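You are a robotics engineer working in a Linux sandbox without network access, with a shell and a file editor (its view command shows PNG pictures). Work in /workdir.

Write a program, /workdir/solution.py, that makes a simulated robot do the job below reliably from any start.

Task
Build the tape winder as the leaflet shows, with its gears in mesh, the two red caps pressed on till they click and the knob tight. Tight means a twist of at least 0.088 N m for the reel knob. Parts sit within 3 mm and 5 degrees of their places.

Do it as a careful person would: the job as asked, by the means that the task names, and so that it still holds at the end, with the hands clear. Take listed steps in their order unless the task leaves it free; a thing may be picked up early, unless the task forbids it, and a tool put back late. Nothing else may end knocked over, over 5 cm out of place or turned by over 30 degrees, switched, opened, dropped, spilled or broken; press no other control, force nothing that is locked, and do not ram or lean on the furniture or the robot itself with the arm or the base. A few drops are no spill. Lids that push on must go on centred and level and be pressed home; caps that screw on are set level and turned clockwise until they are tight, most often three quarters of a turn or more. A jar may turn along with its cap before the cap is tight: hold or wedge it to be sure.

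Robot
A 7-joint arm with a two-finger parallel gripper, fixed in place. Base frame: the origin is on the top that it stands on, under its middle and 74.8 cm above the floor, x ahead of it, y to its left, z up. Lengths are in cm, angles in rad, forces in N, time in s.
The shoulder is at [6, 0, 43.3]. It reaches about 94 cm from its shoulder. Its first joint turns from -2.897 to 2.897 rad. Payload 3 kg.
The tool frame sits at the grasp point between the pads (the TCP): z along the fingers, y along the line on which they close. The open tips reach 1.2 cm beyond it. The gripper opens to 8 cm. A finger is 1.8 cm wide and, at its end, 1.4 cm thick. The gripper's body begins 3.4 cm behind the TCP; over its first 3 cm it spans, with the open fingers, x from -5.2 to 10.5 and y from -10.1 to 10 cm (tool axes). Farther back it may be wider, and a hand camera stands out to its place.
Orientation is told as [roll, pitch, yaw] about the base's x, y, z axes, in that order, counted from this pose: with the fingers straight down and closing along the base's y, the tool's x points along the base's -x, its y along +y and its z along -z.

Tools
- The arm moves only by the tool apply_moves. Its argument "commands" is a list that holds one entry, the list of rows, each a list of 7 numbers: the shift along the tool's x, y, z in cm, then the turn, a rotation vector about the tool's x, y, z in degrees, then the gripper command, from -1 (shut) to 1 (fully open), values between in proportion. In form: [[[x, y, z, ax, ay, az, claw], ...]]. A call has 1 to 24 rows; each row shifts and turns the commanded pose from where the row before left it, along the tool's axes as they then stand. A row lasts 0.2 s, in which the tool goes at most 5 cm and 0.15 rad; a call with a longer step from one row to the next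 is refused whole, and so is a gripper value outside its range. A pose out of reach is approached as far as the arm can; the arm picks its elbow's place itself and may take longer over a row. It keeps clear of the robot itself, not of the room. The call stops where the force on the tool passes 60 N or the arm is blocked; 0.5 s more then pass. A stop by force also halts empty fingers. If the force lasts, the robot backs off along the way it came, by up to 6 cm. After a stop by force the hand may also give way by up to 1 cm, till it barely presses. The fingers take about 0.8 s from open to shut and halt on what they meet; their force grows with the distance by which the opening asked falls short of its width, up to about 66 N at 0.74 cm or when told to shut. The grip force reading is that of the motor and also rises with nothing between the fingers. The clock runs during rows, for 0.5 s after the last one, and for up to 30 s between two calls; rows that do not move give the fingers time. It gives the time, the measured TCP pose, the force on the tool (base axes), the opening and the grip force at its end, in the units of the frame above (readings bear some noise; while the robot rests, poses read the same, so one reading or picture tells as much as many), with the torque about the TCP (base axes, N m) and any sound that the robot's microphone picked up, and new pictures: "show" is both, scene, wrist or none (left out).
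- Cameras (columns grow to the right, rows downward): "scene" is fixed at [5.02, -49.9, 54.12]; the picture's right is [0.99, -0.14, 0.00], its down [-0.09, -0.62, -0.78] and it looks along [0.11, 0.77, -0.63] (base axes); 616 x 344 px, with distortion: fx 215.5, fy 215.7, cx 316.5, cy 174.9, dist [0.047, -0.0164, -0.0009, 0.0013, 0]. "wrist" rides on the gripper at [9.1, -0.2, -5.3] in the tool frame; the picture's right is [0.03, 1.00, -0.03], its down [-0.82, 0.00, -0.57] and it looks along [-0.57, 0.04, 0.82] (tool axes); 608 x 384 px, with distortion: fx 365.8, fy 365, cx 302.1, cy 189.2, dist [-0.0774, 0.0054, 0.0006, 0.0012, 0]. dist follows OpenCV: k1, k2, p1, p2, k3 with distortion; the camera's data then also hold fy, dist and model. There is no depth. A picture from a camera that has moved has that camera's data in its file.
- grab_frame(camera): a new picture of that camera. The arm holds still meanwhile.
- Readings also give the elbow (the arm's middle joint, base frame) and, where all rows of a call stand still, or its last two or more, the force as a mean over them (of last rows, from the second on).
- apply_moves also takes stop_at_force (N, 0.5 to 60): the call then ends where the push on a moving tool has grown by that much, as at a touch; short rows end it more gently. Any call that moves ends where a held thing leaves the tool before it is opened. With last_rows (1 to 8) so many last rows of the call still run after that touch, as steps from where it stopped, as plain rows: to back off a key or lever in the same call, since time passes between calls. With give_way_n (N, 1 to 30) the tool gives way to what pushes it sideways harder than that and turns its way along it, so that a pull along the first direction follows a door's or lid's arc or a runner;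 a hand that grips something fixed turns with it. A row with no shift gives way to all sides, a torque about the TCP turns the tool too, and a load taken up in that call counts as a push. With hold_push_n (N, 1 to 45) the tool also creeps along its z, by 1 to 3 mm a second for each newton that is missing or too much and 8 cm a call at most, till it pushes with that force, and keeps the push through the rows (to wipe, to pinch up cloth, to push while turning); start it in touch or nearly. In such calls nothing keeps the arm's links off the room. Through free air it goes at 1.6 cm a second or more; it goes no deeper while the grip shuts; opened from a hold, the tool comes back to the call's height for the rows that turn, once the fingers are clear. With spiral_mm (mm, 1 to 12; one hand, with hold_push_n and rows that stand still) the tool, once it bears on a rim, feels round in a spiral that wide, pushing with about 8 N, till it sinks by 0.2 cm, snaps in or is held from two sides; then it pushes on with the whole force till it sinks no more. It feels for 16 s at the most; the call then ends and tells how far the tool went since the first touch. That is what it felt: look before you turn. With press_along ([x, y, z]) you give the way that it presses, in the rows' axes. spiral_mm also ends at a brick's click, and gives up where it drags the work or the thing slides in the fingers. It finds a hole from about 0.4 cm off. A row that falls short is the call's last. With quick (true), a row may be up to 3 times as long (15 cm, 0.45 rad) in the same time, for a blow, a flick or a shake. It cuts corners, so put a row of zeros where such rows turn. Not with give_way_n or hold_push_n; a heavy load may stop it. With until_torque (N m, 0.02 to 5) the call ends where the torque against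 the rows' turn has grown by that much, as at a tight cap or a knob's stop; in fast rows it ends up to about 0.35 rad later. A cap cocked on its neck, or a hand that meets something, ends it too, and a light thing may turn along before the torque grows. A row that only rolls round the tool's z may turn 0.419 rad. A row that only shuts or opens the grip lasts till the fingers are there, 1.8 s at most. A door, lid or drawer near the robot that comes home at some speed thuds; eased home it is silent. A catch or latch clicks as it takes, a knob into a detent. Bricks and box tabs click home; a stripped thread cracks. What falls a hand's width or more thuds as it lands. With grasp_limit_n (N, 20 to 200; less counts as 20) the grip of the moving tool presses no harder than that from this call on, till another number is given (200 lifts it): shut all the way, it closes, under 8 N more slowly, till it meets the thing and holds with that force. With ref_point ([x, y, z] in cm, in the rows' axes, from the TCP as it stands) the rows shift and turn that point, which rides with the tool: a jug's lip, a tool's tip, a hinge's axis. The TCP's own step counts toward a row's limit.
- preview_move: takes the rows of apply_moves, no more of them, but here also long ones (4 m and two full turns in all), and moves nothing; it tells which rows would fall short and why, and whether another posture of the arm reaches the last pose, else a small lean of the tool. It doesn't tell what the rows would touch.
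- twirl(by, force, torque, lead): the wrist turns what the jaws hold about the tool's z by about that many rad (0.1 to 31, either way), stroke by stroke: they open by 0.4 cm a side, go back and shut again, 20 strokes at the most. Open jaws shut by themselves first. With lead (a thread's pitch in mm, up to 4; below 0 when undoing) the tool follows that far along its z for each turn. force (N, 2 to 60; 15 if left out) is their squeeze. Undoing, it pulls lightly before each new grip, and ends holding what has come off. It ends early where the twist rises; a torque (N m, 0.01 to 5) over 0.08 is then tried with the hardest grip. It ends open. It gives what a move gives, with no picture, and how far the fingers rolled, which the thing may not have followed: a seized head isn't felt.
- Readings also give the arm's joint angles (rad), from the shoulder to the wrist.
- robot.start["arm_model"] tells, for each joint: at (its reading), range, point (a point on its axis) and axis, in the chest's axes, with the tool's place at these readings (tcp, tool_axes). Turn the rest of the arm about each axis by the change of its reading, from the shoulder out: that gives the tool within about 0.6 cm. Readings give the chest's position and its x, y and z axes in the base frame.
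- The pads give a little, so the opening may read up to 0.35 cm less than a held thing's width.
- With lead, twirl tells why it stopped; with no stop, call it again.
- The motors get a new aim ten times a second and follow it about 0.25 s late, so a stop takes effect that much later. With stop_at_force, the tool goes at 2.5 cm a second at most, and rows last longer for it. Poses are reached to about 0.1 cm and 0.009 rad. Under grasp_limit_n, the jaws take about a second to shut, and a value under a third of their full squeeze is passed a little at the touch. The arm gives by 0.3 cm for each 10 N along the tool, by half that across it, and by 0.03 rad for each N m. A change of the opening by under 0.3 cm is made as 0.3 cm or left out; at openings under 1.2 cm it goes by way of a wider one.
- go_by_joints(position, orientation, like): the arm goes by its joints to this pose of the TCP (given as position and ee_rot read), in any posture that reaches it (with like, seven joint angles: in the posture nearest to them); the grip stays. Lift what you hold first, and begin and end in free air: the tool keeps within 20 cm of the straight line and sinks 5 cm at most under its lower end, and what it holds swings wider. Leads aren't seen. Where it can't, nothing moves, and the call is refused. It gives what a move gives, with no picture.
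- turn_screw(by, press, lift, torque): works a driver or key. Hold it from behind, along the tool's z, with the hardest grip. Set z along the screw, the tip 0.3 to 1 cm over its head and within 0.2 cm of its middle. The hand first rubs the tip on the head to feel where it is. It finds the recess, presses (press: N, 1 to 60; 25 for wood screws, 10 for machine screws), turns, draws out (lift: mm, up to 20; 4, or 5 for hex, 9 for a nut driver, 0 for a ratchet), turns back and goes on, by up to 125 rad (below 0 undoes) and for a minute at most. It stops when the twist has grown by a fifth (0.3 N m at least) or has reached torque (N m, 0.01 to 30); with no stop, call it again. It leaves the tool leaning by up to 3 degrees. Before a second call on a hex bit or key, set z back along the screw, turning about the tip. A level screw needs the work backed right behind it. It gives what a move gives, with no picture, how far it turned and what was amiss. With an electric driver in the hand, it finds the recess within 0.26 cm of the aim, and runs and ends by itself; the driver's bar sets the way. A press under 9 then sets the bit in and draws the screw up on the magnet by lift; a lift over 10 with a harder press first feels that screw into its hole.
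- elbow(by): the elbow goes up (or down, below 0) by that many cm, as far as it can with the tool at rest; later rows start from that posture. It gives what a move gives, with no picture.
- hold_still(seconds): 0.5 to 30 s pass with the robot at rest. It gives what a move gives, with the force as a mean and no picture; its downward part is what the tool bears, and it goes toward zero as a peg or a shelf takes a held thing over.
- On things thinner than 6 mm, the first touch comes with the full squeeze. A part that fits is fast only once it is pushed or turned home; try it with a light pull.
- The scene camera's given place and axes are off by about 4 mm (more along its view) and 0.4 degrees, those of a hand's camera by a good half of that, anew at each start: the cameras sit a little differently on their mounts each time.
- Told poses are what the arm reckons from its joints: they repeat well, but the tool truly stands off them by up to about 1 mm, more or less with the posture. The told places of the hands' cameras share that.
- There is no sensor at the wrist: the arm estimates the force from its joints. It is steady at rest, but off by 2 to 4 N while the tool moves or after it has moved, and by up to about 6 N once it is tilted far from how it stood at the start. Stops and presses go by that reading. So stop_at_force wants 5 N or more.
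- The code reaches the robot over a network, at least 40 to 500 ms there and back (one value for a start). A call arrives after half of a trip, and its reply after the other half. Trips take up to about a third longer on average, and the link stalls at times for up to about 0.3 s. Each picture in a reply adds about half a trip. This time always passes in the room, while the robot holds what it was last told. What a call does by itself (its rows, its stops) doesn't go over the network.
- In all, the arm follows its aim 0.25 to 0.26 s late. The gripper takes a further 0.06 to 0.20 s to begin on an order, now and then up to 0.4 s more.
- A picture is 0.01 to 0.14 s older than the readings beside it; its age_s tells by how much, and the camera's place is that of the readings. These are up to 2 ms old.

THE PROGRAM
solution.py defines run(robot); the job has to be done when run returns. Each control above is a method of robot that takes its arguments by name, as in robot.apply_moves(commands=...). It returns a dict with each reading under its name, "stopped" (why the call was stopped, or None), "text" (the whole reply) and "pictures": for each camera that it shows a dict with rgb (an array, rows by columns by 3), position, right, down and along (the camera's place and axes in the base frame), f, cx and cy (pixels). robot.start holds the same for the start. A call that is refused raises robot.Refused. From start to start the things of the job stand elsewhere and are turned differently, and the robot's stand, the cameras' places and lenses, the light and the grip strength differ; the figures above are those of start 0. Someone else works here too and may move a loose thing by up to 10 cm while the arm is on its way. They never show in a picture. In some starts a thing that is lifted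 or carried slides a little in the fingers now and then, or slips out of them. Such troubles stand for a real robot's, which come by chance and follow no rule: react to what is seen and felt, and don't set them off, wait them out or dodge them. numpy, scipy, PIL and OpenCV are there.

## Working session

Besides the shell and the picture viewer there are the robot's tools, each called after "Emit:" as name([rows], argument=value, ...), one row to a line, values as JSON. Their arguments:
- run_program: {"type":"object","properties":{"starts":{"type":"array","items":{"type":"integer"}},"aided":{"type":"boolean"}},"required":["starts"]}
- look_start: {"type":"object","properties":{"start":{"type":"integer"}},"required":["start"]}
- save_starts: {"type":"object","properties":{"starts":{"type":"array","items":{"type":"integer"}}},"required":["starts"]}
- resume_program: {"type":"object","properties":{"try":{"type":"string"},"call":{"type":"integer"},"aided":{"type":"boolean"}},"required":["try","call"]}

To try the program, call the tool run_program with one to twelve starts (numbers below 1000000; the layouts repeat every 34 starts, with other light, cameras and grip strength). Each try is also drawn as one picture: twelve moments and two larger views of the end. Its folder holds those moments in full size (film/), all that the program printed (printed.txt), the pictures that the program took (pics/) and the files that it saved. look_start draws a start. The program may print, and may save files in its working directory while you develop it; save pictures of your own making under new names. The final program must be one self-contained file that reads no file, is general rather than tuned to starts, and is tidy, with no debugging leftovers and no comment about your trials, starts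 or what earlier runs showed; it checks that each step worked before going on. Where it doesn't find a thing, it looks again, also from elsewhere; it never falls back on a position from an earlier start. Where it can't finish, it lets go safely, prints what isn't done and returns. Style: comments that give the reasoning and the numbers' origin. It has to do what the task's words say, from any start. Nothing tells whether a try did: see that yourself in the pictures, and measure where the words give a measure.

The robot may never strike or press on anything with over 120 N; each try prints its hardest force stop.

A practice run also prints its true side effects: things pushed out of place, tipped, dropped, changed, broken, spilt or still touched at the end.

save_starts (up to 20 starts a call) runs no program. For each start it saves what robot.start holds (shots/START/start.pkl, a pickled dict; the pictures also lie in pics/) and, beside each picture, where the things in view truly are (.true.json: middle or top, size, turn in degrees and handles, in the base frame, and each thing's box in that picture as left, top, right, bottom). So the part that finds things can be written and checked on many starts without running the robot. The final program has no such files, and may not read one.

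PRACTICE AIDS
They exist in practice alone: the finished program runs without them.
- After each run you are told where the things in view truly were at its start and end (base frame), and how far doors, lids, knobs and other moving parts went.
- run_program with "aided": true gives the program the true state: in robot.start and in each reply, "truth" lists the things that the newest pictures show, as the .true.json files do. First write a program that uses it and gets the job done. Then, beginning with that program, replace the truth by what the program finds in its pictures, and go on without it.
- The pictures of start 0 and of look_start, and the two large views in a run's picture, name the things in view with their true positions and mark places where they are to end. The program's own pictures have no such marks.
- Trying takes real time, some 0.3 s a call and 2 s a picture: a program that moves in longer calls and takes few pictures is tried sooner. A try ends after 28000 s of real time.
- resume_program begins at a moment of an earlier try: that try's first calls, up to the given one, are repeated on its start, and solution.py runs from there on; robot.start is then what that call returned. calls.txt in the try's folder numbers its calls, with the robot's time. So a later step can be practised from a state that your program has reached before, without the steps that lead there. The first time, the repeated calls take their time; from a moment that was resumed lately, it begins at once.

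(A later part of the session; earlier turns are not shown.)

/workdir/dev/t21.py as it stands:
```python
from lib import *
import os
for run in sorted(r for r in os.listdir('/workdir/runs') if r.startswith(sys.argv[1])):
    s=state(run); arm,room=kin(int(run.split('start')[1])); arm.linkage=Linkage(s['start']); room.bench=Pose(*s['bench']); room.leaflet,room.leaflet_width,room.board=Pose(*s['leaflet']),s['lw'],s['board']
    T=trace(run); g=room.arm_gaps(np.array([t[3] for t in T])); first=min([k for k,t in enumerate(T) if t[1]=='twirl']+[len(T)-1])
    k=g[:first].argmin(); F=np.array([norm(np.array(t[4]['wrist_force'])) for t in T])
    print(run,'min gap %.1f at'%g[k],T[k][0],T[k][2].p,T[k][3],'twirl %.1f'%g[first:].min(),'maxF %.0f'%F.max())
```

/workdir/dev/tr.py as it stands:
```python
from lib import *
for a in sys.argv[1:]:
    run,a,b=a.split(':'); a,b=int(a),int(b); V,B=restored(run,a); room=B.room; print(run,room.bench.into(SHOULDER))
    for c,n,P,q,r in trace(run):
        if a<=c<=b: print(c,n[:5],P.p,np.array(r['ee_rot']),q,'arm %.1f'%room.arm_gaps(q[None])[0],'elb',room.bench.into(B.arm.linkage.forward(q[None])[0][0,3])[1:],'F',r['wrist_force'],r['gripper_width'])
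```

Emit:
run_program(starts=[55,86,88,63,36,46,53,49,77,66,56,57], aided=true)

```text
start 55: the program ran to its end; ended at 881 s after 499 calls; force stops 0; side effects: none; picture: runs/028_start55/film.png
truly, at the start (base frame, cm): large gear middle [27.7, -24.2, 2.2], turned 121.0 degrees; idler gear middle [20.6, -15.7, 1.0], turned 59.0 degrees; reel gear middle [48.2, -56.6, 2.5], turned 75.0 degrees; crank middle [14.5, -40.0, 2.3], turned -71.0 degrees; lower flange middle [27.8, -54.7, 1.4], turned 39.0 degrees; label tape coil middle [50.1, -68.5, 0.3], turned -177.0 degrees; upper flange middle [30.7, -66.1, 1.2], turned 18.0 degrees; guide roller middle [19.5, -24.0, 1.6], turned -74.0 degrees; spindle cap middle [17.2, -31.1, 1.1], turned 44.0 degrees; spindle cap middle [23.8, -41.3, 1.1], turned 111.0 degrees; reel knob middle [24.0, -48.8, 1.2], turned -54.0 degrees; leaflet middle [57.8, -28.5, 12.5], turned -51.0 degrees; winder base middle [33.4, -39.2, 4.4], turned -59.0 degrees; work board middle [29.2, -41.8, 0.1], turned -59.0 degrees
truly, at the end (base frame, cm): large gear middle [30.2, -34.0, 3.8], turned 121.0 degrees; idler gear middle [32.3, -37.4, 2.6], turned -164.0 degrees; crank middle [29.6, -32.9, 6.3], turned -59.0 degrees; lower flange middle [33.9, -40.1, 5.4], turned 35.0 degrees; upper flange middle [33.9, -40.1, 6.9], turned 19.0 degrees; guide roller middle [36.0, -46.6, 5.4], turned -103.0 degrees; spindle cap middle [30.2, -34.0, 6.2], turned 43.0 degrees; spindle cap middle [32.3, -37.4, 3.8], turned 51.0 degrees; reel knob middle [33.9, -40.1, 8.3], turned 60.0 degrees; winder base middle [33.4, -39.3, 4.4], turned -59.0 degrees; work board middle [29.2, -41.8, 0.1], turned -59.0 degrees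; leaflet middle [57.8, -28.5, 12.5], turned -51.0 degrees
The winder is built.

start 86: the program ran to its end; ended at 1758 s after 919 calls; force stops 0; side effects: winder crank on the floor; picture: runs/028_start86/film.png
truly, at the start (base frame, cm): large gear middle [26.6, -6.0, 2.6], turned -32.0 degrees; idler gear middle [18.4, -26.6, 1.4], turned 83.0 degrees; reel gear middle [42.2, -38.6, 2.9], turned -106.0 degrees; crank middle [18.9, -8.6, 2.7], turned -179.0 degrees; lower flange middle [67.2, -35.3, 1.7], turned 79.0 degrees; label tape coil middle [57.3, -51.6, 1.5], turned -25.0 degrees; upper flange middle [49.3, -42.0, 1.5], turned 136.0 degrees; guide roller middle [48.7, -34.8, 2.0], turned -132.0 degrees; spindle cap middle [23.0, -15.1, 1.5], turned -176.0 degrees; spindle cap middle [33.7, -25.5, 1.5], turned -118.0 degrees; reel knob middle [25.1, -29.7, 1.6], turned 65.0 degrees; work board middle [38.5, -23.8, 0.4], turned -33.0 degrees; winder base middle [41.2, -19.8, 4.8], turned -33.0 degrees
truly, at the end (base frame, cm): large gear middle [35.9, -16.3, 4.2], turned -33.0 degrees; idler gear middle [39.4, -18.6, 3.0], turned -79.0 degrees; reel gear middle [42.0, -20.4, 4.5], turned -123.0 degrees; lower flange middle [67.2, -35.3, 1.7], turned 79.0 degrees; label tape coil middle [57.3, -51.6, 1.5], turned -25.0 degrees; upper flange middle [49.3, -42.0, 1.5], turned 136.0 degrees; guide roller middle [46.8, -25.5, 5.9], turned -135.0 degrees; spindle cap middle [23.0, -15.1, 1.5], turned -176.0 degrees; spindle cap middle [39.4, -18.6, 4.2], turned -147.0 degrees; reel knob middle [25.1, -29.7, 1.6], turned 65.0 degrees; leaflet middle [60.5, -5.9, 13.3], turned -31.0 degrees; winder base middle [41.2, -19.8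, 4.8], turned -33.0 degrees; work board middle [38.5, -23.9, 0.4], turned -33.0 degrees
large gear: the hand can't get there
large gear: the hand can't get there
large gear: the hand can't get there
red cap: it no longer lies where it was seen
crank: the hand can't get there
crank: the fingers can't get at it
crank: it no longer lies where it was seen
crank: it is nowhere to be seen
crank: the fingers can't get at it
crank: it is nowhere to be seen
crank: the fingers can't get at it
crank: it is nowhere to be seen
crank: the fingers didn't close on it
Not mounted: crank, red cap, lower flange, tape coil, upper flange, reel knob

start 88: the program ran to its end; ended at 1033 s after 519 calls; force stops 0; side effects: none; picture: runs/028_start88/film.png
truly, at the start (base frame, cm): large gear middle [33.6, -6.7, 2.3], turned 174.0 degrees; idler gear middle [28.3, -21.6, 1.1], turned -12.0 degrees; reel gear middle [54.0, -32.8, 2.7], turned 21.0 degrees; crank middle [27.1, -1.8, 2.5], turned -76.0 degrees; lower flange middle [60.7, -30.0, 1.4], turned 27.0 degrees; label tape coil middle [74.7, -32.2, 0.9], turned 72.0 degrees; upper flange middle [67.7, -43.1, 0.9], turned -91.0 degrees; guide roller middle [45.7, -39.1, 1.7], turned 20.0 degrees; spindle cap middle [28.5, -32.0, 0.3], turned -64.0 degrees; spindle cap middle [30.9, -26.1, 1.2], turned -165.0 degrees; reel knob middle [37.6, -29.1, 1.3], turned 8.0 degrees; work board middle [42.0, -22.2, 0.1], turned -37.0 degrees; winder base middle [45.0, -18.3, 4.7], turned -37.0 degrees
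truly, at the end (base frame, cm): large gear middle [39.8, -14.4, 4.0], turned 143.0 degrees; idler gear middle [43.2, -17.0, 2.8], turned 154.0 degrees; crank middle [38.7, -13.6, 6.7], turned -37.0 degrees; lower flange middle [45.8, -19.0, 5.7], turned -37.0 degrees; label tape coil middle [45.8, -19.0, 5.8], turned 57.0 degrees; upper flange middle [45.7, -19.0, 7.3], turned -108.0 degrees; guide roller middle [50.3, -24.7, 5.7], turned -9.0 degrees; spindle cap middle [39.8, -14.4, 6.6], turned 26.0 degrees; reel knob middle [45.8, -19.0, 8.8], turned -173.0 degrees; winder base middle [45.0, -18.4, 4.7], turned -38.0 degrees; work board middle [42.0, -22.3, 0.1], turned -37.0 degrees; leaflet middle [62.3, 0.0, 12.2], turned -40.0 degrees
The winder is built.

start 63: the program ran to its end; ended at 835 s after 455 calls; force stops 0; side effects: none; picture: runs/028_start63/film.png
truly, at the start (base frame, cm): large gear middle [21.7, -22.8, 1.9], turned -110.0 degrees; idler gear middle [30.1, -7.5, 0.7], turned 138.0 degrees; reel gear middle [37.8, -35.4, 2.2], turned 6.0 degrees; crank middle [19.8, -6.5, 2.0], turned -62.0 degrees; lower flange middle [45.0, -39.7, 1.0], turned -68.0 degrees; label tape coil middle [60.5, -38.2, 0.8], turned -35.0 degrees; upper flange middle [68.4, -32.9, 0.8], turned 63.0 degrees; guide roller middle [63.6, -43.1, 1.3], turned 13.0 degrees; spindle cap middle [28.1, -25.7, 0.8], turned -11.0 degrees; spindle cap middle [44.6, -34.6, 0.8], turned 161.0 degrees; reel knob middle [35.5, -24.7, 0.9], turned -67.0 degrees
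truly, at the end (base frame, cm): large gear middle [38.3, -13.8, 3.5], turned -123.0 degrees; idler gear middle [41.7, -16.1, 2.3], turned -84.0 degrees; crank middle [37.2, -13.1, 6.1], turned -33.0 degrees; lower flange middle [44.2, -18.0, 5.1], turned -36.0 degrees; label tape coil middle [44.3, -18.1, 5.2], turned -48.0 degrees; upper flange middle [44.3, -18.0, 6.6], turned 33.0 degrees; guide roller middle [48.9, -23.3, 5.2], turned -2.0 degrees; spindle cap middle [38.3, -13.7, 6.0], turned -11.0 degrees; spindle cap middle [41.7, -16.1, 3.5], turned -168.0 degrees; reel knob middle [44.2, -18.0, 8.1], turned -140.0 degrees; winder base middle [43.5, -17.4, 4.1], turned -35.0 degrees; work board middle [40.7, -21.3, -0.3], turned -35.0 degrees; leaflet middle [57.8, -0.9, 12.9], turned -35.0 degrees
The winder is built.

start 36: the program ran to its end; ended at 903 s after 490 calls; force stops 0; side effects: none; picture: runs/028_start36/film.png
truly, at the start (base frame, cm): large gear middle [31.2, -5.7, 2.0], turned -136.0 degrees; idler gear middle [20.7, -22.9, 0.8], turned 60.0 degrees; reel gear middle [30.5, -33.3, 2.3], turned -120.0 degrees; crank middle [21.0, -8.8, 2.1], turned 176.0 degrees; lower flange middle [68.4, -28.0, 1.2], turned 116.0 degrees; label tape coil middle [49.2, -38.2, 1.0], turned 110.0 degrees; upper flange middle [62.7, -49.3, 0.7], turned 2.0 degrees; guide roller middle [54.1, -40.9, 1.4], turned -32.0 degrees; spindle cap middle [23.4, -27.4, 0.9], turned 37.0 degrees; spindle cap middle [37.2, -28.0, 0.9], turned -153.0 degrees; reel knob middle [40.5, -34.6, 1.0], turned 64.0 degrees; winder base middle [42.9, -19.6, 4.2], turned -37.0 degrees; leaflet middle [64.7, -0.8, 12.1], turned -36.0 degrees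; work board middle [40.0, -23.4, -0.1], turned -37.0 degrees
truly, at the end (base frame, cm): large gear middle [38.0, -15.9, 3.6], turned 144.0 degrees; idler gear middle [41.2, -18.3, 2.4], turned -146.0 degrees; reel gear middle [43.7, -20.1, 3.9], turned -126.0 degrees; crank middle [37.0, -15.2, 6.1], turned -36.0 degrees; lower flange middle [43.7, -20.1, 5.2], turned 52.0 degrees; label tape coil middle [43.7, -20.1, 5.3], turned 95.0 degrees; upper flange middle [43.6, -20.2, 6.6], turned -16.0 degrees; guide roller middle [48.0, -25.4, 5.2], turned -47.0 degrees; spindle cap middle [38.0, -15.9, 6.0], turned 52.0 degrees; spindle cap middle [41.2, -18.3, 3.6], turned 147.0 degrees; reel knob middle [43.6, -20.2, 8.1], turned -4.0 degrees; winder base middle [42.9, -19.6, 4.2], turned -37.0 degrees; work board middle [40.0, -23.4, -0.1], turned -37.0 degrees; leaflet middle [64.7, -0.8, 12.1], turned -36.0 degrees
The winder is built.

start 46: the program ran to its end; ended at 1041 s after 542 calls; force stops 0; side effects: none; picture: runs/028_start46/film.png
truly, at the start (base frame, cm): large gear middle [31.5, -10.6, 1.8], turned 132.0 degrees; idler gear middle [20.9, -22.8, 0.6], turned -153.0 degrees; reel gear middle [38.1, -52.6, 1.7], turned 125.0 degrees; crank middle [21.4, -6.3, 1.9], turned -91.0 degrees; lower flange middle [58.4, -42.9, 1.0], turned 159.0 degrees; label tape coil middle [55.6, -57.2, 0.5], turned 125.0 degrees; upper flange middle [33.3, -44.5, 0.8], turned -49.0 degrees; guide roller middle [21.0, -17.1, 1.2], turned -100.0 degrees; spindle cap middle [42.7, -47.0, 0.7], turned -110.0 degrees; spindle cap middle [29.5, -26.1, 0.7], turned 23.0 degrees; reel knob middle [34.1, -36.5, 0.8], turned -82.0 degrees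; work board middle [37.2, -28.1, -0.3], turned -48.0 degrees; winder base middle [40.7, -24.9, 4.0], turned -48.0 degrees
truly, at the end (base frame, cm): large gear middle [36.5, -20.4, 3.4], turned 134.0 degrees; idler gear middle [39.3, -23.4, 2.2], turned 54.0 degrees; reel gear middle [41.3, -25.7, 3.7], turned 131.0 degrees; crank middle [35.7, -19.5, 5.9], turned -46.0 degrees; lower flange middle [41.3, -25.7, 5.0], turned 131.0 degrees; label tape coil middle [41.4, -25.7, 5.1], turned 177.0 degrees; upper flange middle [41.4, -25.7, 6.5], turned -49.0 degrees; guide roller middle [44.7, -31.7, 5.1], turned -105.0 degrees; spindle cap middle [36.5, -20.4, 5.8], turned -125.0 degrees; spindle cap middle [39.3, -23.4, 3.4], turned -7.0 degrees; reel knob middle [41.3, -25.7, 8.0], turned 125.0 degrees; winder base middle [40.7, -25.0, 4.0], turned -48.0 degrees; work board middle [37.2, -28.1, -0.3], turned -48.0 degrees; leaflet middle [64.0, -9.0, 12.1], turned -52.0 degrees
crank: the hand met something on its way down
reel knob: the fingers can't get at it
The winder is built.

start 53: the program ran to its end; ended at 953 s after 476 calls; force stops 0; side effects: none; picture: runs/028_start53/film.png
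truly, at the start (base frame, cm): large gear middle [21.3, 31.9, 2.0], turned -145.0 degrees; idler gear middle [41.9, 18.7, 0.6], turned 29.0 degrees; reel gear middle [51.4, 46.5, 2.3], turned 72.0 degrees; crank middle [14.5, 25.3, 2.1], turned -110.0 degrees; lower flange middle [58.4, 34.0, 1.2], turned 150.0 degrees; label tape coil middle [70.9, 44.6, 0.8], turned -116.0 degrees; upper flange middle [52.9, 62.0, 1.0], turned -25.0 degrees; guide roller middle [49.2, 28.1, 1.4], turned 59.0 degrees; spindle cap middle [34.4, 14.9, 0.9], turned 15.0 degrees; spindle cap middle [42.2, 23.4, 0.9], turned 138.0 degrees; reel knob middle [44.7, 32.7, 1.0], turned -15.0 degrees; winder base middle [36.1, 38.8, 4.1], turned 35.0 degrees; work board middle [38.8, 34.9, -0.1], turned 35.0 degrees; leaflet middle [20.0, 55.6, 13.6], turned 36.0 degrees
truly, at the end (base frame, cm): large gear middle [31.3, 35.4, 3.5], turned 38.0 degrees; idler gear middle [34.5, 37.7, 2.4], turned 106.0 degrees; crank middle [30.3, 34.7, 6.0], turned 38.0 degrees; lower flange middle [37.0, 39.3, 5.1], turned 124.0 degrees; upper flange middle [37.0, 39.3, 6.5], turned -25.0 degrees; guide roller middle [43.2, 41.7, 5.1], turned 45.0 degrees; spindle cap middle [31.3, 35.4, 5.9], turned 30.0 degrees; reel knob middle [37.0, 39.3, 7.9], turned 122.0 degrees; winder base middle [36.3, 38.8, 4.1], turned 35.0 degrees; work board middle [38.9, 34.9, -0.1], turned 35.0 degrees; leaflet middle [20.0, 55.6, 13.6], turned 36.0 degrees
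The winder is built.

start 49: the program ran to its end; ended at 891 s after 479 calls; force stops 0; side effects: none; picture: runs/028_start49/film.png
truly, at the start (base frame, cm): large gear middle [29.2, -10.1, 2.1], turned 139.0 degrees; idler gear middle [53.4, -37.0, 0.8], turned -109.0 degrees; reel gear middle [47.4, -46.7, 2.4], turned -55.0 degrees; crank middle [20.9, -13.4, 2.2], turned 105.0 degrees; lower flange middle [47.3, -58.1, 1.2], turned -3.0 degrees; label tape coil middle [57.9, -45.7, 1.0], turned -65.0 degrees; upper flange middle [69.5, -44.8, 1.0], turned 44.0 degrees; guide roller middle [18.3, -25.8, 1.5], turned 149.0 degrees; spindle cap middle [34.2, -44.9, 0.9], turned 161.0 degrees; spindle cap middle [26.4, -31.4, 0.9], turned 80.0 degrees; reel knob middle [31.1, -35.6, 1.0], turned 38.0 degrees; winder base middle [42.3, -28.2, 4.4], turned -49.0 degrees; work board middle [38.7, -31.4, -0.1], turned -49.0 degrees; leaflet middle [57.3, -12.3, 12.4], turned -50.0 degrees
truly, at the end (base frame, cm): large gear middle [38.1, -23.4, 3.8], turned 131.0 degrees; idler gear middle [40.9, -26.5, 2.5], turned 83.0 degrees; crank middle [37.3, -22.4, 6.3], turned -49.0 degrees; lower flange middle [43.0, -29.0, 5.4], turned -48.0 degrees; upper flange middle [43.0, -28.9, 6.9], turned 13.0 degrees; guide roller middle [46.3, -35.3, 5.4], turned 148.0 degrees; spindle cap middle [38.1, -23.4, 6.2], turned 149.0 degrees; spindle cap middle [40.9, -26.5, 3.7], turned 66.0 degrees; reel knob middle [43.0, -28.9, 8.4], turned 136.0 degrees; winder base middle [42.4, -28.2, 4.4], turned -49.0 degrees; work board middle [38.7, -31.4, -0.1], turned -49.0 degrees; leaflet middle [57.3, -12.3, 12.4], turned -50.0 degrees
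reel gear: it slipped out of the fingers
The winder is built.

start 77: the program ran to its end; ended at 1179 s after 564 calls; force stops 0; side effects: none; picture: runs/028_start77/film.png
truly, at the start (base frame, cm): large gear middle [22.2, -18.8, 2.0], turned 44.0 degrees; idler gear middle [14.7, -41.2, 0.9], turned 158.0 degrees; reel gear middle [12.9, -35.5, 2.3], turned 152.0 degrees; crank middle [16.0, -19.9, 2.1], turned 13.0 degrees; lower flange middle [55.7, -53.3, 1.2], turned 117.0 degrees; label tape coil middle [51.6, -60.4, 0.2], turned -64.0 degrees; upper flange middle [32.8, -59.9, 1.0], turned 165.0 degrees; guide roller middle [9.9, -32.2, 1.5], turned -78.0 degrees; spindle cap middle [18.0, -48.8, 0.1], turned -30.0 degrees; spindle cap middle [17.6, -38.0, 1.0], turned -40.0 degrees; reel knob middle [28.9, -44.9, 1.1], turned -70.0 degrees; winder base middle [31.8, -32.7, 4.2], turned -53.0 degrees; work board middle [27.9, -35.7, 0.0], turned -53.0 degrees; leaflet middle [52.4, -13.7, 12.5], turned -70.0 degrees
truly, at the end (base frame, cm): large gear middle [28.2, -28.0, 3.6], turned -142.0 degrees; idler gear middle [30.5, -31.1, 2.4], turned 19.0 degrees; crank middle [27.4, -27.0, 6.0], turned -52.0 degrees; lower flange middle [32.3, -33.5, 5.1], turned 126.0 degrees; label tape coil middle [32.3, -33.5, 5.2], turned -89.0 degrees; upper flange middle [32.3, -33.4, 6.5], turned 164.0 degrees; guide roller middle [35.0, -39.5, 5.1], turned -65.0 degrees; spindle cap middle [28.2, -28.0, 5.9], turned -23.0 degrees; spindle cap middle [30.6, -31.1, 3.6], turned -40.0 degrees; reel knob middle [32.3, -33.4, 7.9], turned -42.0 degrees; winder base middle [31.8, -32.7, 4.2], turned -53.0 degrees; work board middle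 [27.9, -35.7, 0.0], turned -53.0 degrees; leaflet middle [52.4, -13.7, 12.5], turned -70.0 degrees
crank: it has slipped between the fingers
crank: the fingers can't get at it
The winder is built.

start 66: the program ran to its end; ended at 1513 s after 782 calls; force stops 0; side effects: none; picture: runs/028_start66/film.png
truly, at the start (base frame, cm): large gear middle [23.6, -28.3, 2.5], turned 122.0 degrees; idler gear middle [12.0, -50.9, 1.2], turned -127.0 degrees; reel gear middle [38.6, -72.9, 2.8], turned 93.0 degrees; crank middle [14.5, -25.1, 2.6], turned -28.0 degrees; lower flange middle [33.3, -58.5, 1.6], turned 115.0 degrees; label tape coil middle [26.2, -68.4, 1.4], turned 148.0 degrees; upper flange middle [49.0, -66.7, 1.4], turned -123.0 degrees; guide roller middle [21.9, -61.8, 1.9], turned 44.0 degrees; spindle cap middle [11.7, -38.1, 1.3], turned -118.0 degrees; spindle cap middle [18.1, -52.7, 1.3], turned -77.0 degrees; reel knob middle [19.8, -44.6, 1.4], turned -90.0 degrees; winder base middle [29.7, -43.2, 4.9], turned -58.0 degrees; work board middle [25.6, -45.7, 0.3], turned -58.0 degrees; leaflet middle [52.8, -37.6, 12.8], turned -58.0 degrees
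truly, at the end (base frame, cm): large gear middle [26.1, -37.6, 4.2], turned 122.0 degrees; idler gear middle [28.5, -41.2, 2.9], turned 47.0 degrees; crank middle [25.4, -36.4, 6.9], turned -58.0 degrees; lower flange middle [30.1, -44.0, 5.9], turned 122.0 degrees; upper flange middle [30.2, -44.0, 7.5], turned -106.0 degrees; guide roller middle [32.6, -51.0, 5.9], turned 0.0 degrees; spindle cap middle [26.1, -37.6, 6.8], turned -103.0 degrees; reel knob middle [30.2, -44.0, 9.1], turned -34.0 degrees; winder base middle [29.7, -43.2, 4.9], turned -58.0 degrees; work board middle [25.7, -45.8, 0.3], turned -58.0 degrees; leaflet middle [52.8, -37.6, 12.8], turned -58.0 degrees
guide roller: it has slipped between the fingers
guide roller: it doesn't sit on its seat
guide roller: it doesn't sit on its seat
guide roller: the fingers can't get at it
guide roller: the fingers can't get at it
guide roller: the fingers can't get at it
The winder is built.

start 56: the program ran to its end; ended at 1139 s after 507 calls; force stops 0; side effects: none; picture: runs/028_start56/film.png
truly, at the start (base frame, cm): large gear middle [29.6, -29.0, 2.0], turned 121.0 degrees; idler gear middle [9.9, -41.4, 0.0], turned 38.0 degrees; reel gear middle [17.2, -35.4, 2.3], turned 43.0 degrees; crank middle [23.8, -23.0, 2.1], turned 8.0 degrees; lower flange middle [35.8, -71.0, 1.2], turned -50.0 degrees; label tape coil middle [17.0, -48.6, 1.1], turned 111.0 degrees; upper flange middle [54.5, -68.1, 1.0], turned 133.0 degrees; guide roller middle [47.1, -53.5, 1.5], turned 12.0 degrees; spindle cap middle [30.1, -52.5, 1.0], turned -148.0 degrees; reel knob middle [21.0, -52.7, 1.1], turned -15.0 degrees; leaflet middle [54.5, -24.6, 12.4], turned -73.0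 degrees; winder base middle [35.4, -44.3, 4.1], turned -59.0 degrees; work board middle [31.5, -46.6, 0.0], turned -59.0 degrees
truly, at the end (base frame, cm): large gear middle [32.4, -39.3, 3.5], turned 121.0 degrees; idler gear middle [34.4, -42.6, 2.4], turned -44.0 degrees; crank middle [31.8, -38.3, 5.8], turned -59.0 degrees; lower flange middle [35.9, -45.1, 5.0], turned -59.0 degrees; upper flange middle [35.9, -45.1, 6.4], turned 174.0 degrees; guide roller middle [37.7, -51.2, 5.0], turned -64.0 degrees; spindle cap middle [32.5, -39.3, 5.7], turned 11.0 degrees; spindle cap middle [34.4, -42.6, 3.5], turned 152.0 degrees; reel knob middle [35.9, -45.0, 7.7], turned -42.0 degrees; winder base middle [35.4, -44.3, 4.1], turned -59.0 degrees; work board middle [31.5, -46.7, 0.0], turned -59.0 degrees; leaflet middle [54.5, -24.6, 12.4], turned -73.0 degrees
crank: it has slipped between the fingers
The winder is built.

start 57: the program ran to its end; ended at 1674 s after 767 calls; force stops 0; side effects: none; picture: runs/028_start57/film.png
truly, at the start (base frame, cm): large gear middle [38.1, 19.7, 2.4], turned -171.0 degrees; idler gear middle [28.3, 12.3, 1.2], turned -105.0 degrees; reel gear middle [70.0, 23.2, 2.7], turned -135.0 degrees; crank middle [47.6, -2.2, 2.5], turned -86.0 degrees; lower flange middle [81.1, 5.7, 1.6], turned 21.0 degrees; label tape coil middle [82.2, 34.3, 1.3], turned -71.0 degrees; upper flange middle [88.4, 18.6, 1.1], turned -152.0 degrees; guide roller middle [38.9, 9.5, 1.8], turned 141.0 degrees; spindle cap middle [40.5, -0.4, 1.3], turned 147.0 degrees; spindle cap middle [62.5, 4.8, 1.3], turned 153.0 degrees; reel knob middle [46.1, 9.6, 1.4], turned -122.0 degrees; leaflet middle [41.2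, 38.6, 12.3], turned 8.0 degrees; winder base middle [54.6, 19.4, 4.7], turned 9.0 degrees; work board middle [55.4, 14.5, 0.3], turned 9.0 degrees
truly, at the end (base frame, cm): large gear middle [48.5, 18.4, 4.1], turned -171.0 degrees; idler gear middle [52.5, 19.0, 2.8], turned 25.0 degrees; reel gear middle [55.6, 19.5, 4.4], turned -172.0 degrees; crank middle [47.2, 18.2, 6.6], turned 9.0 degrees; lower flange middle [55.6, 19.5, 5.6], turned 8.0 degrees; label tape coil middle [55.6, 19.5, 5.8], turned -51.0 degrees; upper flange middle [55.5, 19.6, 7.1], turned -121.0 degrees; guide roller middle [62.5, 19.1, 5.7], turned 20.0 degrees; spindle cap middle [48.4, 18.4, 6.5], turned 161.0 degrees; spindle cap middle [52.5, 19.1, 4.0], turned 134.0 degrees; reel knob middle [55.6, 19.6, 8.6], turned -40.0 degrees; winder base middle [54.6, 19.4, 4.7], turned 9.0 degrees; work board middle [55.4, 14.5, 0.3], turned 9.0 degrees; leaflet middle [41.2, 38.6, 12.3], turned 8.0 degrees
guide roller: it slipped out of the fingers
guide roller: it can't be stood up
guide roller: it slipped out of the fingers
The winder is built.
```

```bash
cd /workdir; python3 dev/t21.py 028 2>&1 | cut -c1-200; W=150 dev/lg 028_start86 25 190 | grep -v -e "  gear" | head -50; echo ...; grep "^\[" runs/028_start86/log.txt | awk '/\] crank$/{f=1} f' | grep -v -e "  gear" -e "stock  [a-bd-z]" | uniq | cut -c1-170
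```

```text
028_start36 min gap -1.5 at 216 [ 29.64 -25.47   7.44] [ 0.01  0.61 -0.52  2.62  0.89  0.26  1.79] twirl 4.8 maxF 23
028_start46 min gap 2.7 at 175 [ 21.7  -17.07   9.33] [-0.34  0.44 -0.01  2.91  1.26 -0.12 -1.81] twirl 5.7 maxF 14
028_start49 min gap 2.8 at 46 [ 38.22 -23.37  10.81] [-0.3   0.42 -0.19  2.62  0.65  0.13 -0.28] twirl 5.2 maxF 18
028_start53 min gap 4.2 at 198 [14.66 33.08  9.36] [ 0.59  0.66  0.69  2.4  -0.74  1.    0.29] twirl 13.6 maxF 38
028_start55 min gap 0.8 at 39 [ 27.72 -24.09  11.86] [-0.71  0.3   0.03  2.86  0.62 -0.01 -0.27] twirl 3.1 maxF 26
028_start56 min gap 2.5 at 194 [ 22.29 -24.46  11.67] [-0.93  0.3   0.19  2.89  0.96 -0.07 -1.85] twirl -0.0 maxF 16
028_start57 min gap 0.9 at 244 [64.24  8.65  7.97] [ 0.89  1.   -0.49  2.08  0.95 -0.19 -2.74] twirl 10.3 maxF 50
028_start63 min gap 2.5 at 6 [40.76 -4.28 21.62] [-0.37  0.01  0.36  2.69 -0.52  0.78 -0.51] twirl 5.8 maxF 14
028_start66 min gap 0.6 at 1 [ 24.44 -37.98  26.89] [-1.11 -0.08 -0.    2.65 -0.    0.57 -1.12] twirl -1.0 maxF 38
028_start77 min gap 0.2 at 35 [ 22.25 -18.89   4.65] [-0.95  0.65  0.1   2.95  0.13 -0.45 -3.32] twirl 3.2 maxF 42
028_start86 min gap -2.9 at 344 [ 23.92 -10.07  11.41] [ 0.09  0.53 -0.7   2.69 -2.28 -0.31 -1.38] twirl 5.4 maxF 15
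028_start88 min gap 2.2 at 42 [ 39.73 -14.36  11.83] [ 0.04  0.36 -0.26  2.71  0.81  0.12 -0.35] twirl 6.3 maxF 28
[25] base [ 41.2  -19.75   0.9 ] -33.351 1.026 0.574
[25] leaflet 0.253 [ 9.08 12.32 -0.82] 43.000
[25] large gear
[30]   close 0.533 [26.68 -6.    2.54] [ 0.06  0.01 -0.12] 0.225 detour 0.196
[36]   grip [-0.02  0.02 -0.  ] -0.057 36.100
[37] TROUBLE the hand can't get there 1.380
[40] large gear
[54]   base 0.594 1 [-0.02  0.    0.02] [ 0.03  0.09 -0.02]
[61]   close 0.601 [26.96 -6.16  2.69] [0.07 0.   0.05] 0.218 detour 0.198
[67]   grip [ 0.08  0.05 -0.04] -0.057 36.100
[68] TROUBLE the hand can't get there 1.380
[71] large gear
[85]   base 0.581 1 [0.03 0.03 0.  ] [ 0.23 -0.05  0.06]
[90]   close 0.604 [27.19 -6.31  2.57] [ 0.05  0.01 -0.08] 0.211 detour 0.197
[96]   grip [0.01 0.03 0.02] -0.057 36.300
[97] TROUBLE the hand can't get there 1.380
[100] large gear
[114]   base 0.578 1 [-0.02 -0.04 -0.01] [ 0.14  0.13 -0.05]
[120]   close 0.672 [27.56 -6.5   2.61] [ 0.06 -0.   -0.01] 0.165 detour 0.405
[126]   grip [0.04 0.   0.03] -0.057 35.800
[134]   put down [ 57.36 -27.97   2.66] 0.182
[140]   close 0.539 [ 57.41 -27.99   2.58] [ 0.05 -0.02 -0.06] 0.277 detour 0.000
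[146]   grip [ 0.01  0.   -0.06] -0.037 36.000
[147]   mount gaps 0.748 2.423 0.049
[154]   held 0.614 [ 0.06  0.03 -0.09] [-0.01 -0.04 -0.15] 1.400
[154]   base 0.603 1 [ 0.05 -0.01 -0.09] [-0.04 -0.02 -0.  ]
[157]   over [0.03 0.06 0.17]
[159]   down [0.03 0.03 0.08] [-4.6  0.2  8.9] 1.400 35.900
[164]   base 0.539 1 [ 0.03 -0.03 -0.12] [-0.08  0.02 -0.04]
[164]   check 0.583 [-0.01  0.02  0.06] 0.182
[164] reel gear
[171]   close 0.590 [ 42.34 -38.54   2.91] [ 0.07 -0.04 -0.03] 0.150 detour 0.000
[177]   grip [ 0.1  -0.03  0.04] -0.037 36.000
[178]   mount gaps 0.737 0.998 0.050
[184]   held 0.521 [-0.04  0.05  0.03] [-0.11  0.65  0.17] 1.400
[184]   base 0.588 1 [-0.04  0.04 -0.07] [-0.    0.03 -0.05]
[187]   over [0.05 0.03 0.23]
[189]   down [ 0.12 -0.04  0.33] [-0.3  0.7  0.7] 1.400 36.200
[190]   down [ 0.11 -0.07  0.32] [-1.8 -0.5  5.7] 1.400 35.800
...
[322] crank
[324] REFUSED go_by_joints it found no way there; nothing moved
[325] REFUSED go_by_joints it found no way there; nothing moved
[331]   close 0.446 [18.83 -8.62  2.64] [-0.03 -0.07 -0.01] 0.890 detour 0.749
[336]   close 0.470 [18.84 -8.62  2.58] [ 0.01 -0.01 -0.06] 0.138 detour 0.614
[342]   grip [-0.06 -0.03  0.01] -0.057 35.800
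[344] REFUSED go_by_joints it found no way there; nothing moved
[345] REFUSED go_by_joints it found no way there; nothing moved
[346] REFUSED go_by_joints it found no way there; nothing moved
[347] REFUSED go_by_joints it found no way there; nothing moved
[348] REFUSED go_by_joints it found no way there; nothing moved
[349] REFUSED go_by_joints it found no way there; nothing moved
[350] REFUSED go_by_joints it found no way there; nothing moved
[350] TROUBLE the hand can't get there 1.350
[350] REFUSED go_by_joints it found no way there; nothing moved
[357]    ! apply_moves thud None False [ 11.37 -30.13   5.41]
[357] crank
[358]    ! apply_moves thud None False [ 11.38 -30.13   5.39]
[371]   base 0.473 1 [-0.07  0.02 -0.  ] [ 0.14 -0.03  0.09]
[384]   base 0.486 1 [ 0.    0.   -0.03] [ 0.07  0.04 -0.13]
[384]   stock THOROUGH crank 0.369 [15.16  8.94  3.36] 112.737
[384] TROUBLE the fingers can't get at it 7.980
[386] crank
[399]   base 0.460 1 [-0.01 -0.02  0.  ] [-0.04  0.   -0.01]
[399]   stock THOROUGH crank 0.379 [ 38.86 -12.78   7.57] 71.444
[406]   close 0.256 [ 38.   -13.67   3.68] [-0.86 -0.89 -3.89] 97.875 detour 1.046
[406] TROUBLE it no longer lies where it was seen 2.830
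[408] crank
[421]   base 0.477 1 [ 0.02  0.03 -0.  ] [ 0.17 -0.01  0.11]
[434]   base 0.494 1 [-0.02 -0.02 -0.03] [ 0.07  0.05 -0.12]
[434] TROUBLE it is nowhere to be seen 7.960
[436] crank
[449]   base 0.468 1 [ 0.05 -0.01 -0.07] [ 0.02 -0.    0.  ]
[449]   stock THOROUGH crank 0.410 [ 41.05 -13.4    5.59] 71.326
[454]   close 0.382 [ 39.91 -14.34   1.65] [-1.14 -0.94 -3.94] 88.640 detour 1.243
[454] TROUBLE the fingers can't get at it 2.830
[456] crank
[469]   base 0.477 1 [-0.03  0.04 -0.02] [ 0.18 -0.04  0.1 ]
[482]   base 0.484 1 [-0.01 -0.03 -0.02] [ 0.06  0.05 -0.06]
[482] TROUBLE it is nowhere to be seen 7.960
[484] crank
[497]   base 0.473 1 [ 0.01 -0.01 -0.04] [-0.07 -0.01 -0.05]
[497]   stock THOROUGH crank 0.368 [ 38.54 -15.69   5.88] 109.604
[497] TROUBLE the fingers can't get at it 7.960
[499] crank
[512]   base 0.484 1 [-0.    0.02  0.  ] [ 0.18 -0.01  0.17]
[525]   base 0.486 1 [-0.    0.01 -0.02] [ 0.07  0.11 -0.16]
[525] TROUBLE it is nowhere to be seen 7.960
[527] crank
[540]   base 0.477 1 [ 0.   -0.02 -0.04] [-0.05 -0.01 -0.02]
[540]   stock THOROUGH crank 0.446 [ 43.34 -16.48   9.42] 71.304
[545]   close 0.468 [ 45.57 -15.54   7.03] [ 2.24  0.94 -2.39] 84.743 detour 1.044
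[550]   grip [-0.03 -0.02 -0.03] -1.437 27.800
[550] TROUBLE the fingers didn't close on it 0.000
[553] real 4712.273 cpu 2235.397
```

View /workdir/runs/028_start86/film.png

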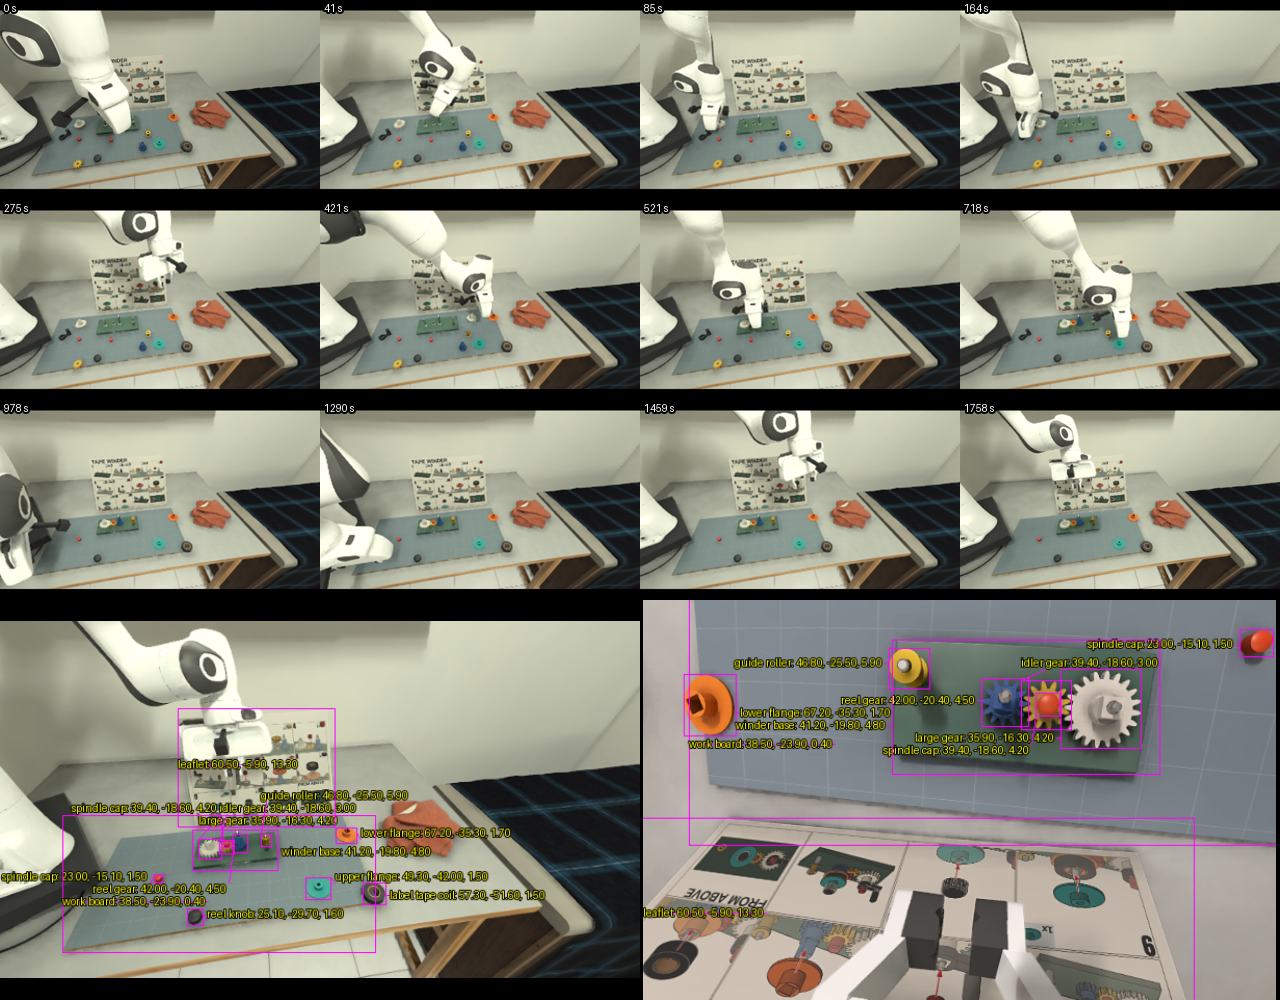

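```bash
cd /workdir/dev; python3 tr.py 028_start86:322:358 028_start86:26:38 | cut -c1-170; sed -n '340,360p' ../runs/028_start86/calls.txt; grep -n "" ../runs/028_start86/calls.txt | sed -n '322,334p'; head -5 ../runs/028_start86/calls.txt
```

```text
028_start86 [-40.26  -2.85  42.4 ]
323 apply [ 50.57 -27.96   8.61] [-0.01 -0.02 -0.58] [-0.69  0.64  0.1   2.24 -0.25  0.26  0.21] arm 7.9 elb [-4.86 62.99] F [-0.9, -0.6, 0.5] 3.02
324 apply [ 50.56 -28.    15.17] [-0.   -0.02 -0.58] [-0.74  0.46  0.15  2.29 -0.2   0.38  0.17] arm 7.9 elb [-4.91 67.1 ] F [0.5, 0.1, 0.0] 3.02
325 apply [ 50.54 -28.01  20.14] [-0.   -0.02 -0.58] [-0.76  0.34  0.19  2.32 -0.14  0.48  0.13] arm 7.6 elb [-4.59 69.6 ] F [-0.1, 0.1, -0.9] 3.02
326 apply [ 42.94 -23.16  20.12] [-0.01 -0.02 -0.58] [-0.78  0.15  0.2   2.62 -0.1   0.36  0.1 ] arm 6.7 elb [-3.71 72.49] F [0.0, -0.6, -0.2] 3.02
327 go_by [ 29.61 -12.53   7.85] [ 0.   -0.35 -2.94] [-1.46  0.62  0.77  2.72 -1.35  0.72 -2.73] arm 12.6 elb [-17.15  64.63] F [0.5, 0.2, 1.4] 3.02
328 apply [21.65 -8.29  7.85] [ 0.01 -0.35 -2.94] [-1.5   0.56  0.69  2.91 -1.6   0.65 -2.53] arm 6.8 elb [-17.17  65.89] F [0.8, 0.8, 0.5] 3.02
330 apply [ 22.69 -13.21   7.81] [ 0.   -0.35 -2.94] [-1.56  0.53  0.67  2.85 -1.54  0.64 -2.71] arm 9.0 elb [-17.97  66.32] F [-0.2, 0.4, 0.6] 3.02
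332 apply [ 22.7  -13.19   7.82] [ 0.   -0.35 -2.94] [-1.56  0.53  0.67  2.85 -1.54  0.64 -2.7 ] arm 9.0 elb [-17.95  66.32] F [-0.4, 0.5, 0.6] 3.02
333 go_by [21.24 -8.59  7.82] [ 0.01 -0.2   3.08] [-1.54  0.54  0.57  2.92 -1.83  0.46 -2.22] arm 5.6 elb [-18.42  66.05] F [0.8, 0.0, -0.3] 3.02
335 apply [25.23 -8.8   7.8 ] [ 0.01 -0.2   3.08] [-1.47  0.56  0.63  2.86 -1.65  0.47 -2.28] arm 8.0 elb [-17.16  65.71] F [-0.9, 0.5, -0.1] 3.02
337 apply [25.25 -8.79  7.8 ] [ 0.01 -0.2   3.08] [-1.47  0.56  0.63  2.86 -1.66  0.47 -2.28] arm 7.9 elb [-17.21  65.67] F [-0.7, 0.6, -0.2] 3.02
338 apply [21.28 -8.58  7.79] [-0.01 -0.2   3.08] [-1.54  0.54  0.56  2.92 -1.82  0.45 -2.24] arm 5.6 elb [-18.39  66.02] F [-1.3, -0.6, -0.1] 3.02
339 apply [21.29 -8.64  6.59] [-0.01 -0.2   3.08] [-1.52  0.6   0.53  2.89 -1.87  0.48 -2.2 ] arm 5.5 elb [-19.52  64.51] F [0.7, 0.2, 1.6] 3.02
340 apply [20.88 -8.64  4.36] [-0.01 -0.2   3.08] [-1.5   0.7   0.48  2.84 -1.98  0.52 -2.13] arm 5.2 elb [-21.25  61.81] F [-0.3, 0.0, 1.1] 3.02
341 apply [20.66 -8.57  3.82] [ 0.01 -0.2   3.09] [-1.5   0.73  0.48  2.83 -2.02  0.54 -2.1 ] arm 5.1 elb [-21.63  61.13] F [-0.2, 0.1, 1.7] 3.02
342 apply [20.66 -8.57  3.82] [ 0.01 -0.2   3.09] [-1.5   0.73  0.48  2.83 -2.02  0.54 -2.1 ] arm 5.0 elb [-21.6   61.19] F [-0.1, 0.0, 1.8] 1.38
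343 apply [21.29 -8.57  6.56] [ 0.01 -0.2   3.09] [-1.51  0.6   0.53  2.89 -1.89  0.48 -2.18] arm 5.4 elb [-19.32  64.56] F [-0.8, 1.7, 0.4] 1.38
344 apply [ 23.92 -10.07  11.41] [-0.   -0.2   3.08] [ 0.09  0.53 -0.7   2.69 -2.28 -0.31 -1.38] arm -2.9 elb [ 6.19 66.53] F [-0.4, 1.0, 0.5] 1.38
345 apply [ 22.26 -12.6   13.89] [-0.   -0.2   3.09] [ 0.13  0.48 -0.85  2.71 -2.4  -0.36 -1.37] arm -1.8 elb [ 5.1  67.89] F [0.6, 1.4, -0.1] 1.38
346 apply [ 20.57 -15.12  16.89] [-0.   -0.2   3.09] [ 0.2   0.43 -1.03  2.7  -2.55 -0.43 -1.33] arm -0.8 elb [ 4.21 69.31] F [-1.0, 0.3, -1.5] 1.38
347 apply [ 18.93 -17.61  21.89] [-0.   -0.2   3.08] [ 0.43  0.38 -1.37  2.68 -2.72 -0.55 -1.27] arm -0.4 elb [ 3.96 71.22] F [-0.4, 1.1, 0.9] 1.38
348 apply [ 14.02 -25.18  21.91] [-0.   -0.2   3.09] [ 0.01  0.43 -1.27  2.57 -2.7  -0.56 -1.58] arm 3.5 elb [-0.8  70.11] F [1.3, 0.6, 0.7] 1.35
349 apply [ 12.34 -27.71  21.92] [-0.   -0.2   3.08] [-0.14  0.45 -1.22  2.52 -2.7  -0.56 -1.66] arm 4.9 elb [-2.76 69.59] F [-1.1, 1.3, 0.7] 1.35
350 apply [ 10.71 -30.18  21.87] [-0.   -0.2   3.09] [-0.3   0.45 -1.11  2.45 -2.74 -0.57 -1.68] arm 7.1 elb [-5.27 69.23] F [0.4, 1.3, 0.3] 1.35
351 apply [ 10.69 -30.16  17.26] [ 0.   -0.2   3.09] [-0.45  0.55 -0.97  2.45 -2.57 -0.48 -1.83] arm 8.8 elb [-7.   67.01] F [-0.7, 1.5, 2.5] 1.33
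352 apply [ 10.74 -30.14  12.53] [ 0.   -0.2   3.09] [-0.63  0.62 -0.79  2.44 -2.47 -0.38 -1.92] arm 11.7 elb [-9.79 64.8 ] F [0.6, -0.7, 1.1] 1.33
353 apply [ 10.78 -30.13   7.88] [ 0.   -0.2   3.08] [-0.8   0.7  -0.61  2.4  -2.39 -0.28 -1.99] arm 15.2 elb [-13.    62.34] F [-0.9, -0.2, 0.9] 1.33
354 apply [ 10.83 -30.15   3.25] [ 0.   -0.2   3.08] [-0.96  0.79 -0.45  2.35 -2.35 -0.18 -2.03] arm 10.7 elb [-16.36  59.42] F [-1.2, -0.7, 1.7] 1.33
355 apply [ 10.87 -30.15   2.99] [ 0.   -0.2   3.08] [-0.96  0.79 -0.45  2.34 -2.35 -0.17 -2.04] arm 10.4 elb [-16.47  59.26] F [-1.4, -0.9, 1.7] 1.33
356 apply [ 10.87 -30.15   2.99] [ 0.   -0.2   3.08] [-0.96  0.79 -0.45  2.34 -2.35 -0.17 -2.04] arm 10.4 elb [-16.47  59.26] F [-1.4, -1.0, 1.3] 2.24
357 apply [ 11.37 -30.13   5.41] [ 0.   -0.2   3.08] [-0.87  0.75 -0.53  2.37 -2.35 -0.23 -2.01] arm 12.7 elb [-14.33  60.77] F [-1.1, -0.2, 1.5] 2.24
358 apply [ 11.38 -30.13   5.39] [ 0.   -0.2   3.08] [-0.86  0.75 -0.53  2.37 -2.35 -0.23 -2.01] arm 12.7 elb [-14.29  60.72] F [-1.1, -0.1, 1.7] 7.98
028_start86 [-40.26  -2.85  42.4 ]
26 apply [ 41.88 -17.97  15.88] [ 0.    0.12 -1.97] [-1.17  0.28  0.6   2.69 -0.15  0.24  1.53] arm 10.5 elb [-7.45 70.89] F [-0.6, -1.2, -0.9] 2.81
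27 go_by [26.92 -6.2   7.78] [ 0.01  0.2  -0.57] [-0.49  0.44  0.33  2.97  0.73 -0.09 -0.33] arm 1.7 elb [ 1.71 67.73] F [0.2, -0.1, -0.2] 2.81
29 go_by [30.71 -8.68  7.77] [ 0.01  0.2  -0.57] [-0.52  0.41  0.09  2.9  -0.16  0.02  0.29] arm 3.9 elb [-0.82 68.05] F [0.0, 0.2, 0.0] 2.81
31 apply [30.7  -8.67  7.76] [ 0.01  0.2  -0.57] [-0.52  0.41  0.09  2.91 -0.16  0.02  0.29] arm 3.9 elb [-0.81 68.05] F [0.0, 0.3, 0.1] 2.81
32 go_by [26.95 -6.23  7.77] [ 0.    0.2  -0.57] [-0.49  0.44  0.32  2.98  0.7  -0.09 -0.3 ] arm 1.8 elb [ 1.65 67.76] F [0.3, 1.3, -0.2] 2.81
33 apply [26.99 -6.18  6.53] [ 0.    0.2  -0.57] [-0.52  0.51  0.34  2.95  0.68 -0.14 -0.31] arm 2.0 elb [ 1.34 66.24] F [0.7, 0.1, -0.1] 2.81
34 apply [26.76 -6.11  5.41] [ 0.    0.2  -0.57] [-0.55  0.57  0.35  2.93  0.67 -0.19 -0.31] arm 2.5 elb [ 0.82 64.79] F [0.3, -0.1, 1.2] 2.81
35 apply [26.69 -5.99  4.87] [ 0.01  0.2  -0.57] [-0.55  0.6   0.35  2.92  0.66 -0.21 -0.31] arm 2.7 elb [ 0.69 64.08] F [-0.1, 0.4, 1.4] 2.81
36 apply [26.71 -6.    4.87] [ 0.    0.21 -0.57] [-0.53  0.6   0.34  2.92  0.67 -0.19 -0.31] arm 2.3 elb [ 1.09 64.18] F [-0.6, -0.4, 1.9] 1.38
37 apply [26.97 -6.21  6.54] [ 0.    0.2  -0.57] [-0.5   0.5   0.32  2.95  0.69 -0.12 -0.3 ] arm 1.8 elb [ 1.62 66.33] F [-0.8, -0.1, -0.4] 1.38
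38 apply [26.99 -6.19  4.87] [ 0.    0.2  -0.57] [-0.53  0.59  0.33  2.92  0.67 -0.19 -0.31] arm 2.2 elb [ 1.13 64.26] F [-0.3, -0.7, -1.4] 1.38
340 799.8 s apply_moves
341 801.2 s apply_moves
342 802.8 s apply_moves
343 804.3 s apply_moves
344 808.4 s apply_moves
345 810.2 s apply_moves
346 812.0 s apply_moves
347 814.0 s apply_moves
348 816.1 s apply_moves
349 818.0 s apply_moves
350 819.9 s apply_moves
351 1021.5 s apply_moves
352 1027.1 s apply_moves
353 1032.7 s apply_moves
354 1038.3 s apply_moves
355 1040.0 s apply_moves
356 1041.4 s apply_moves
357 1042.9 s apply_moves
358 1044.7 s apply_moves
359 1046.2 s apply_moves
360 1049.5 s go_by_joints
322:322 750.0 s grab_frame
323:323 752.9 s apply_moves
324:324 755.0 s apply_moves
325:325 757.1 s apply_moves
326:326 759.3 s apply_moves
327:327 764.2 s go_by_joints
328:328 765.8 s apply_moves
329:329 766.1 s grab_frame
330:330 767.9 s apply_moves
331:331 768.2 s grab_frame
332:332 779.5 s apply_moves
333:333 781.3 s go_by_joints
334:334 781.6 s grab_frame
1 1.5 s apply_moves
2 4.2 s go_by_joints
3 4.5 s grab_frame
4 7.7 s go_by_joints
5 8.1 s grab_frame
```

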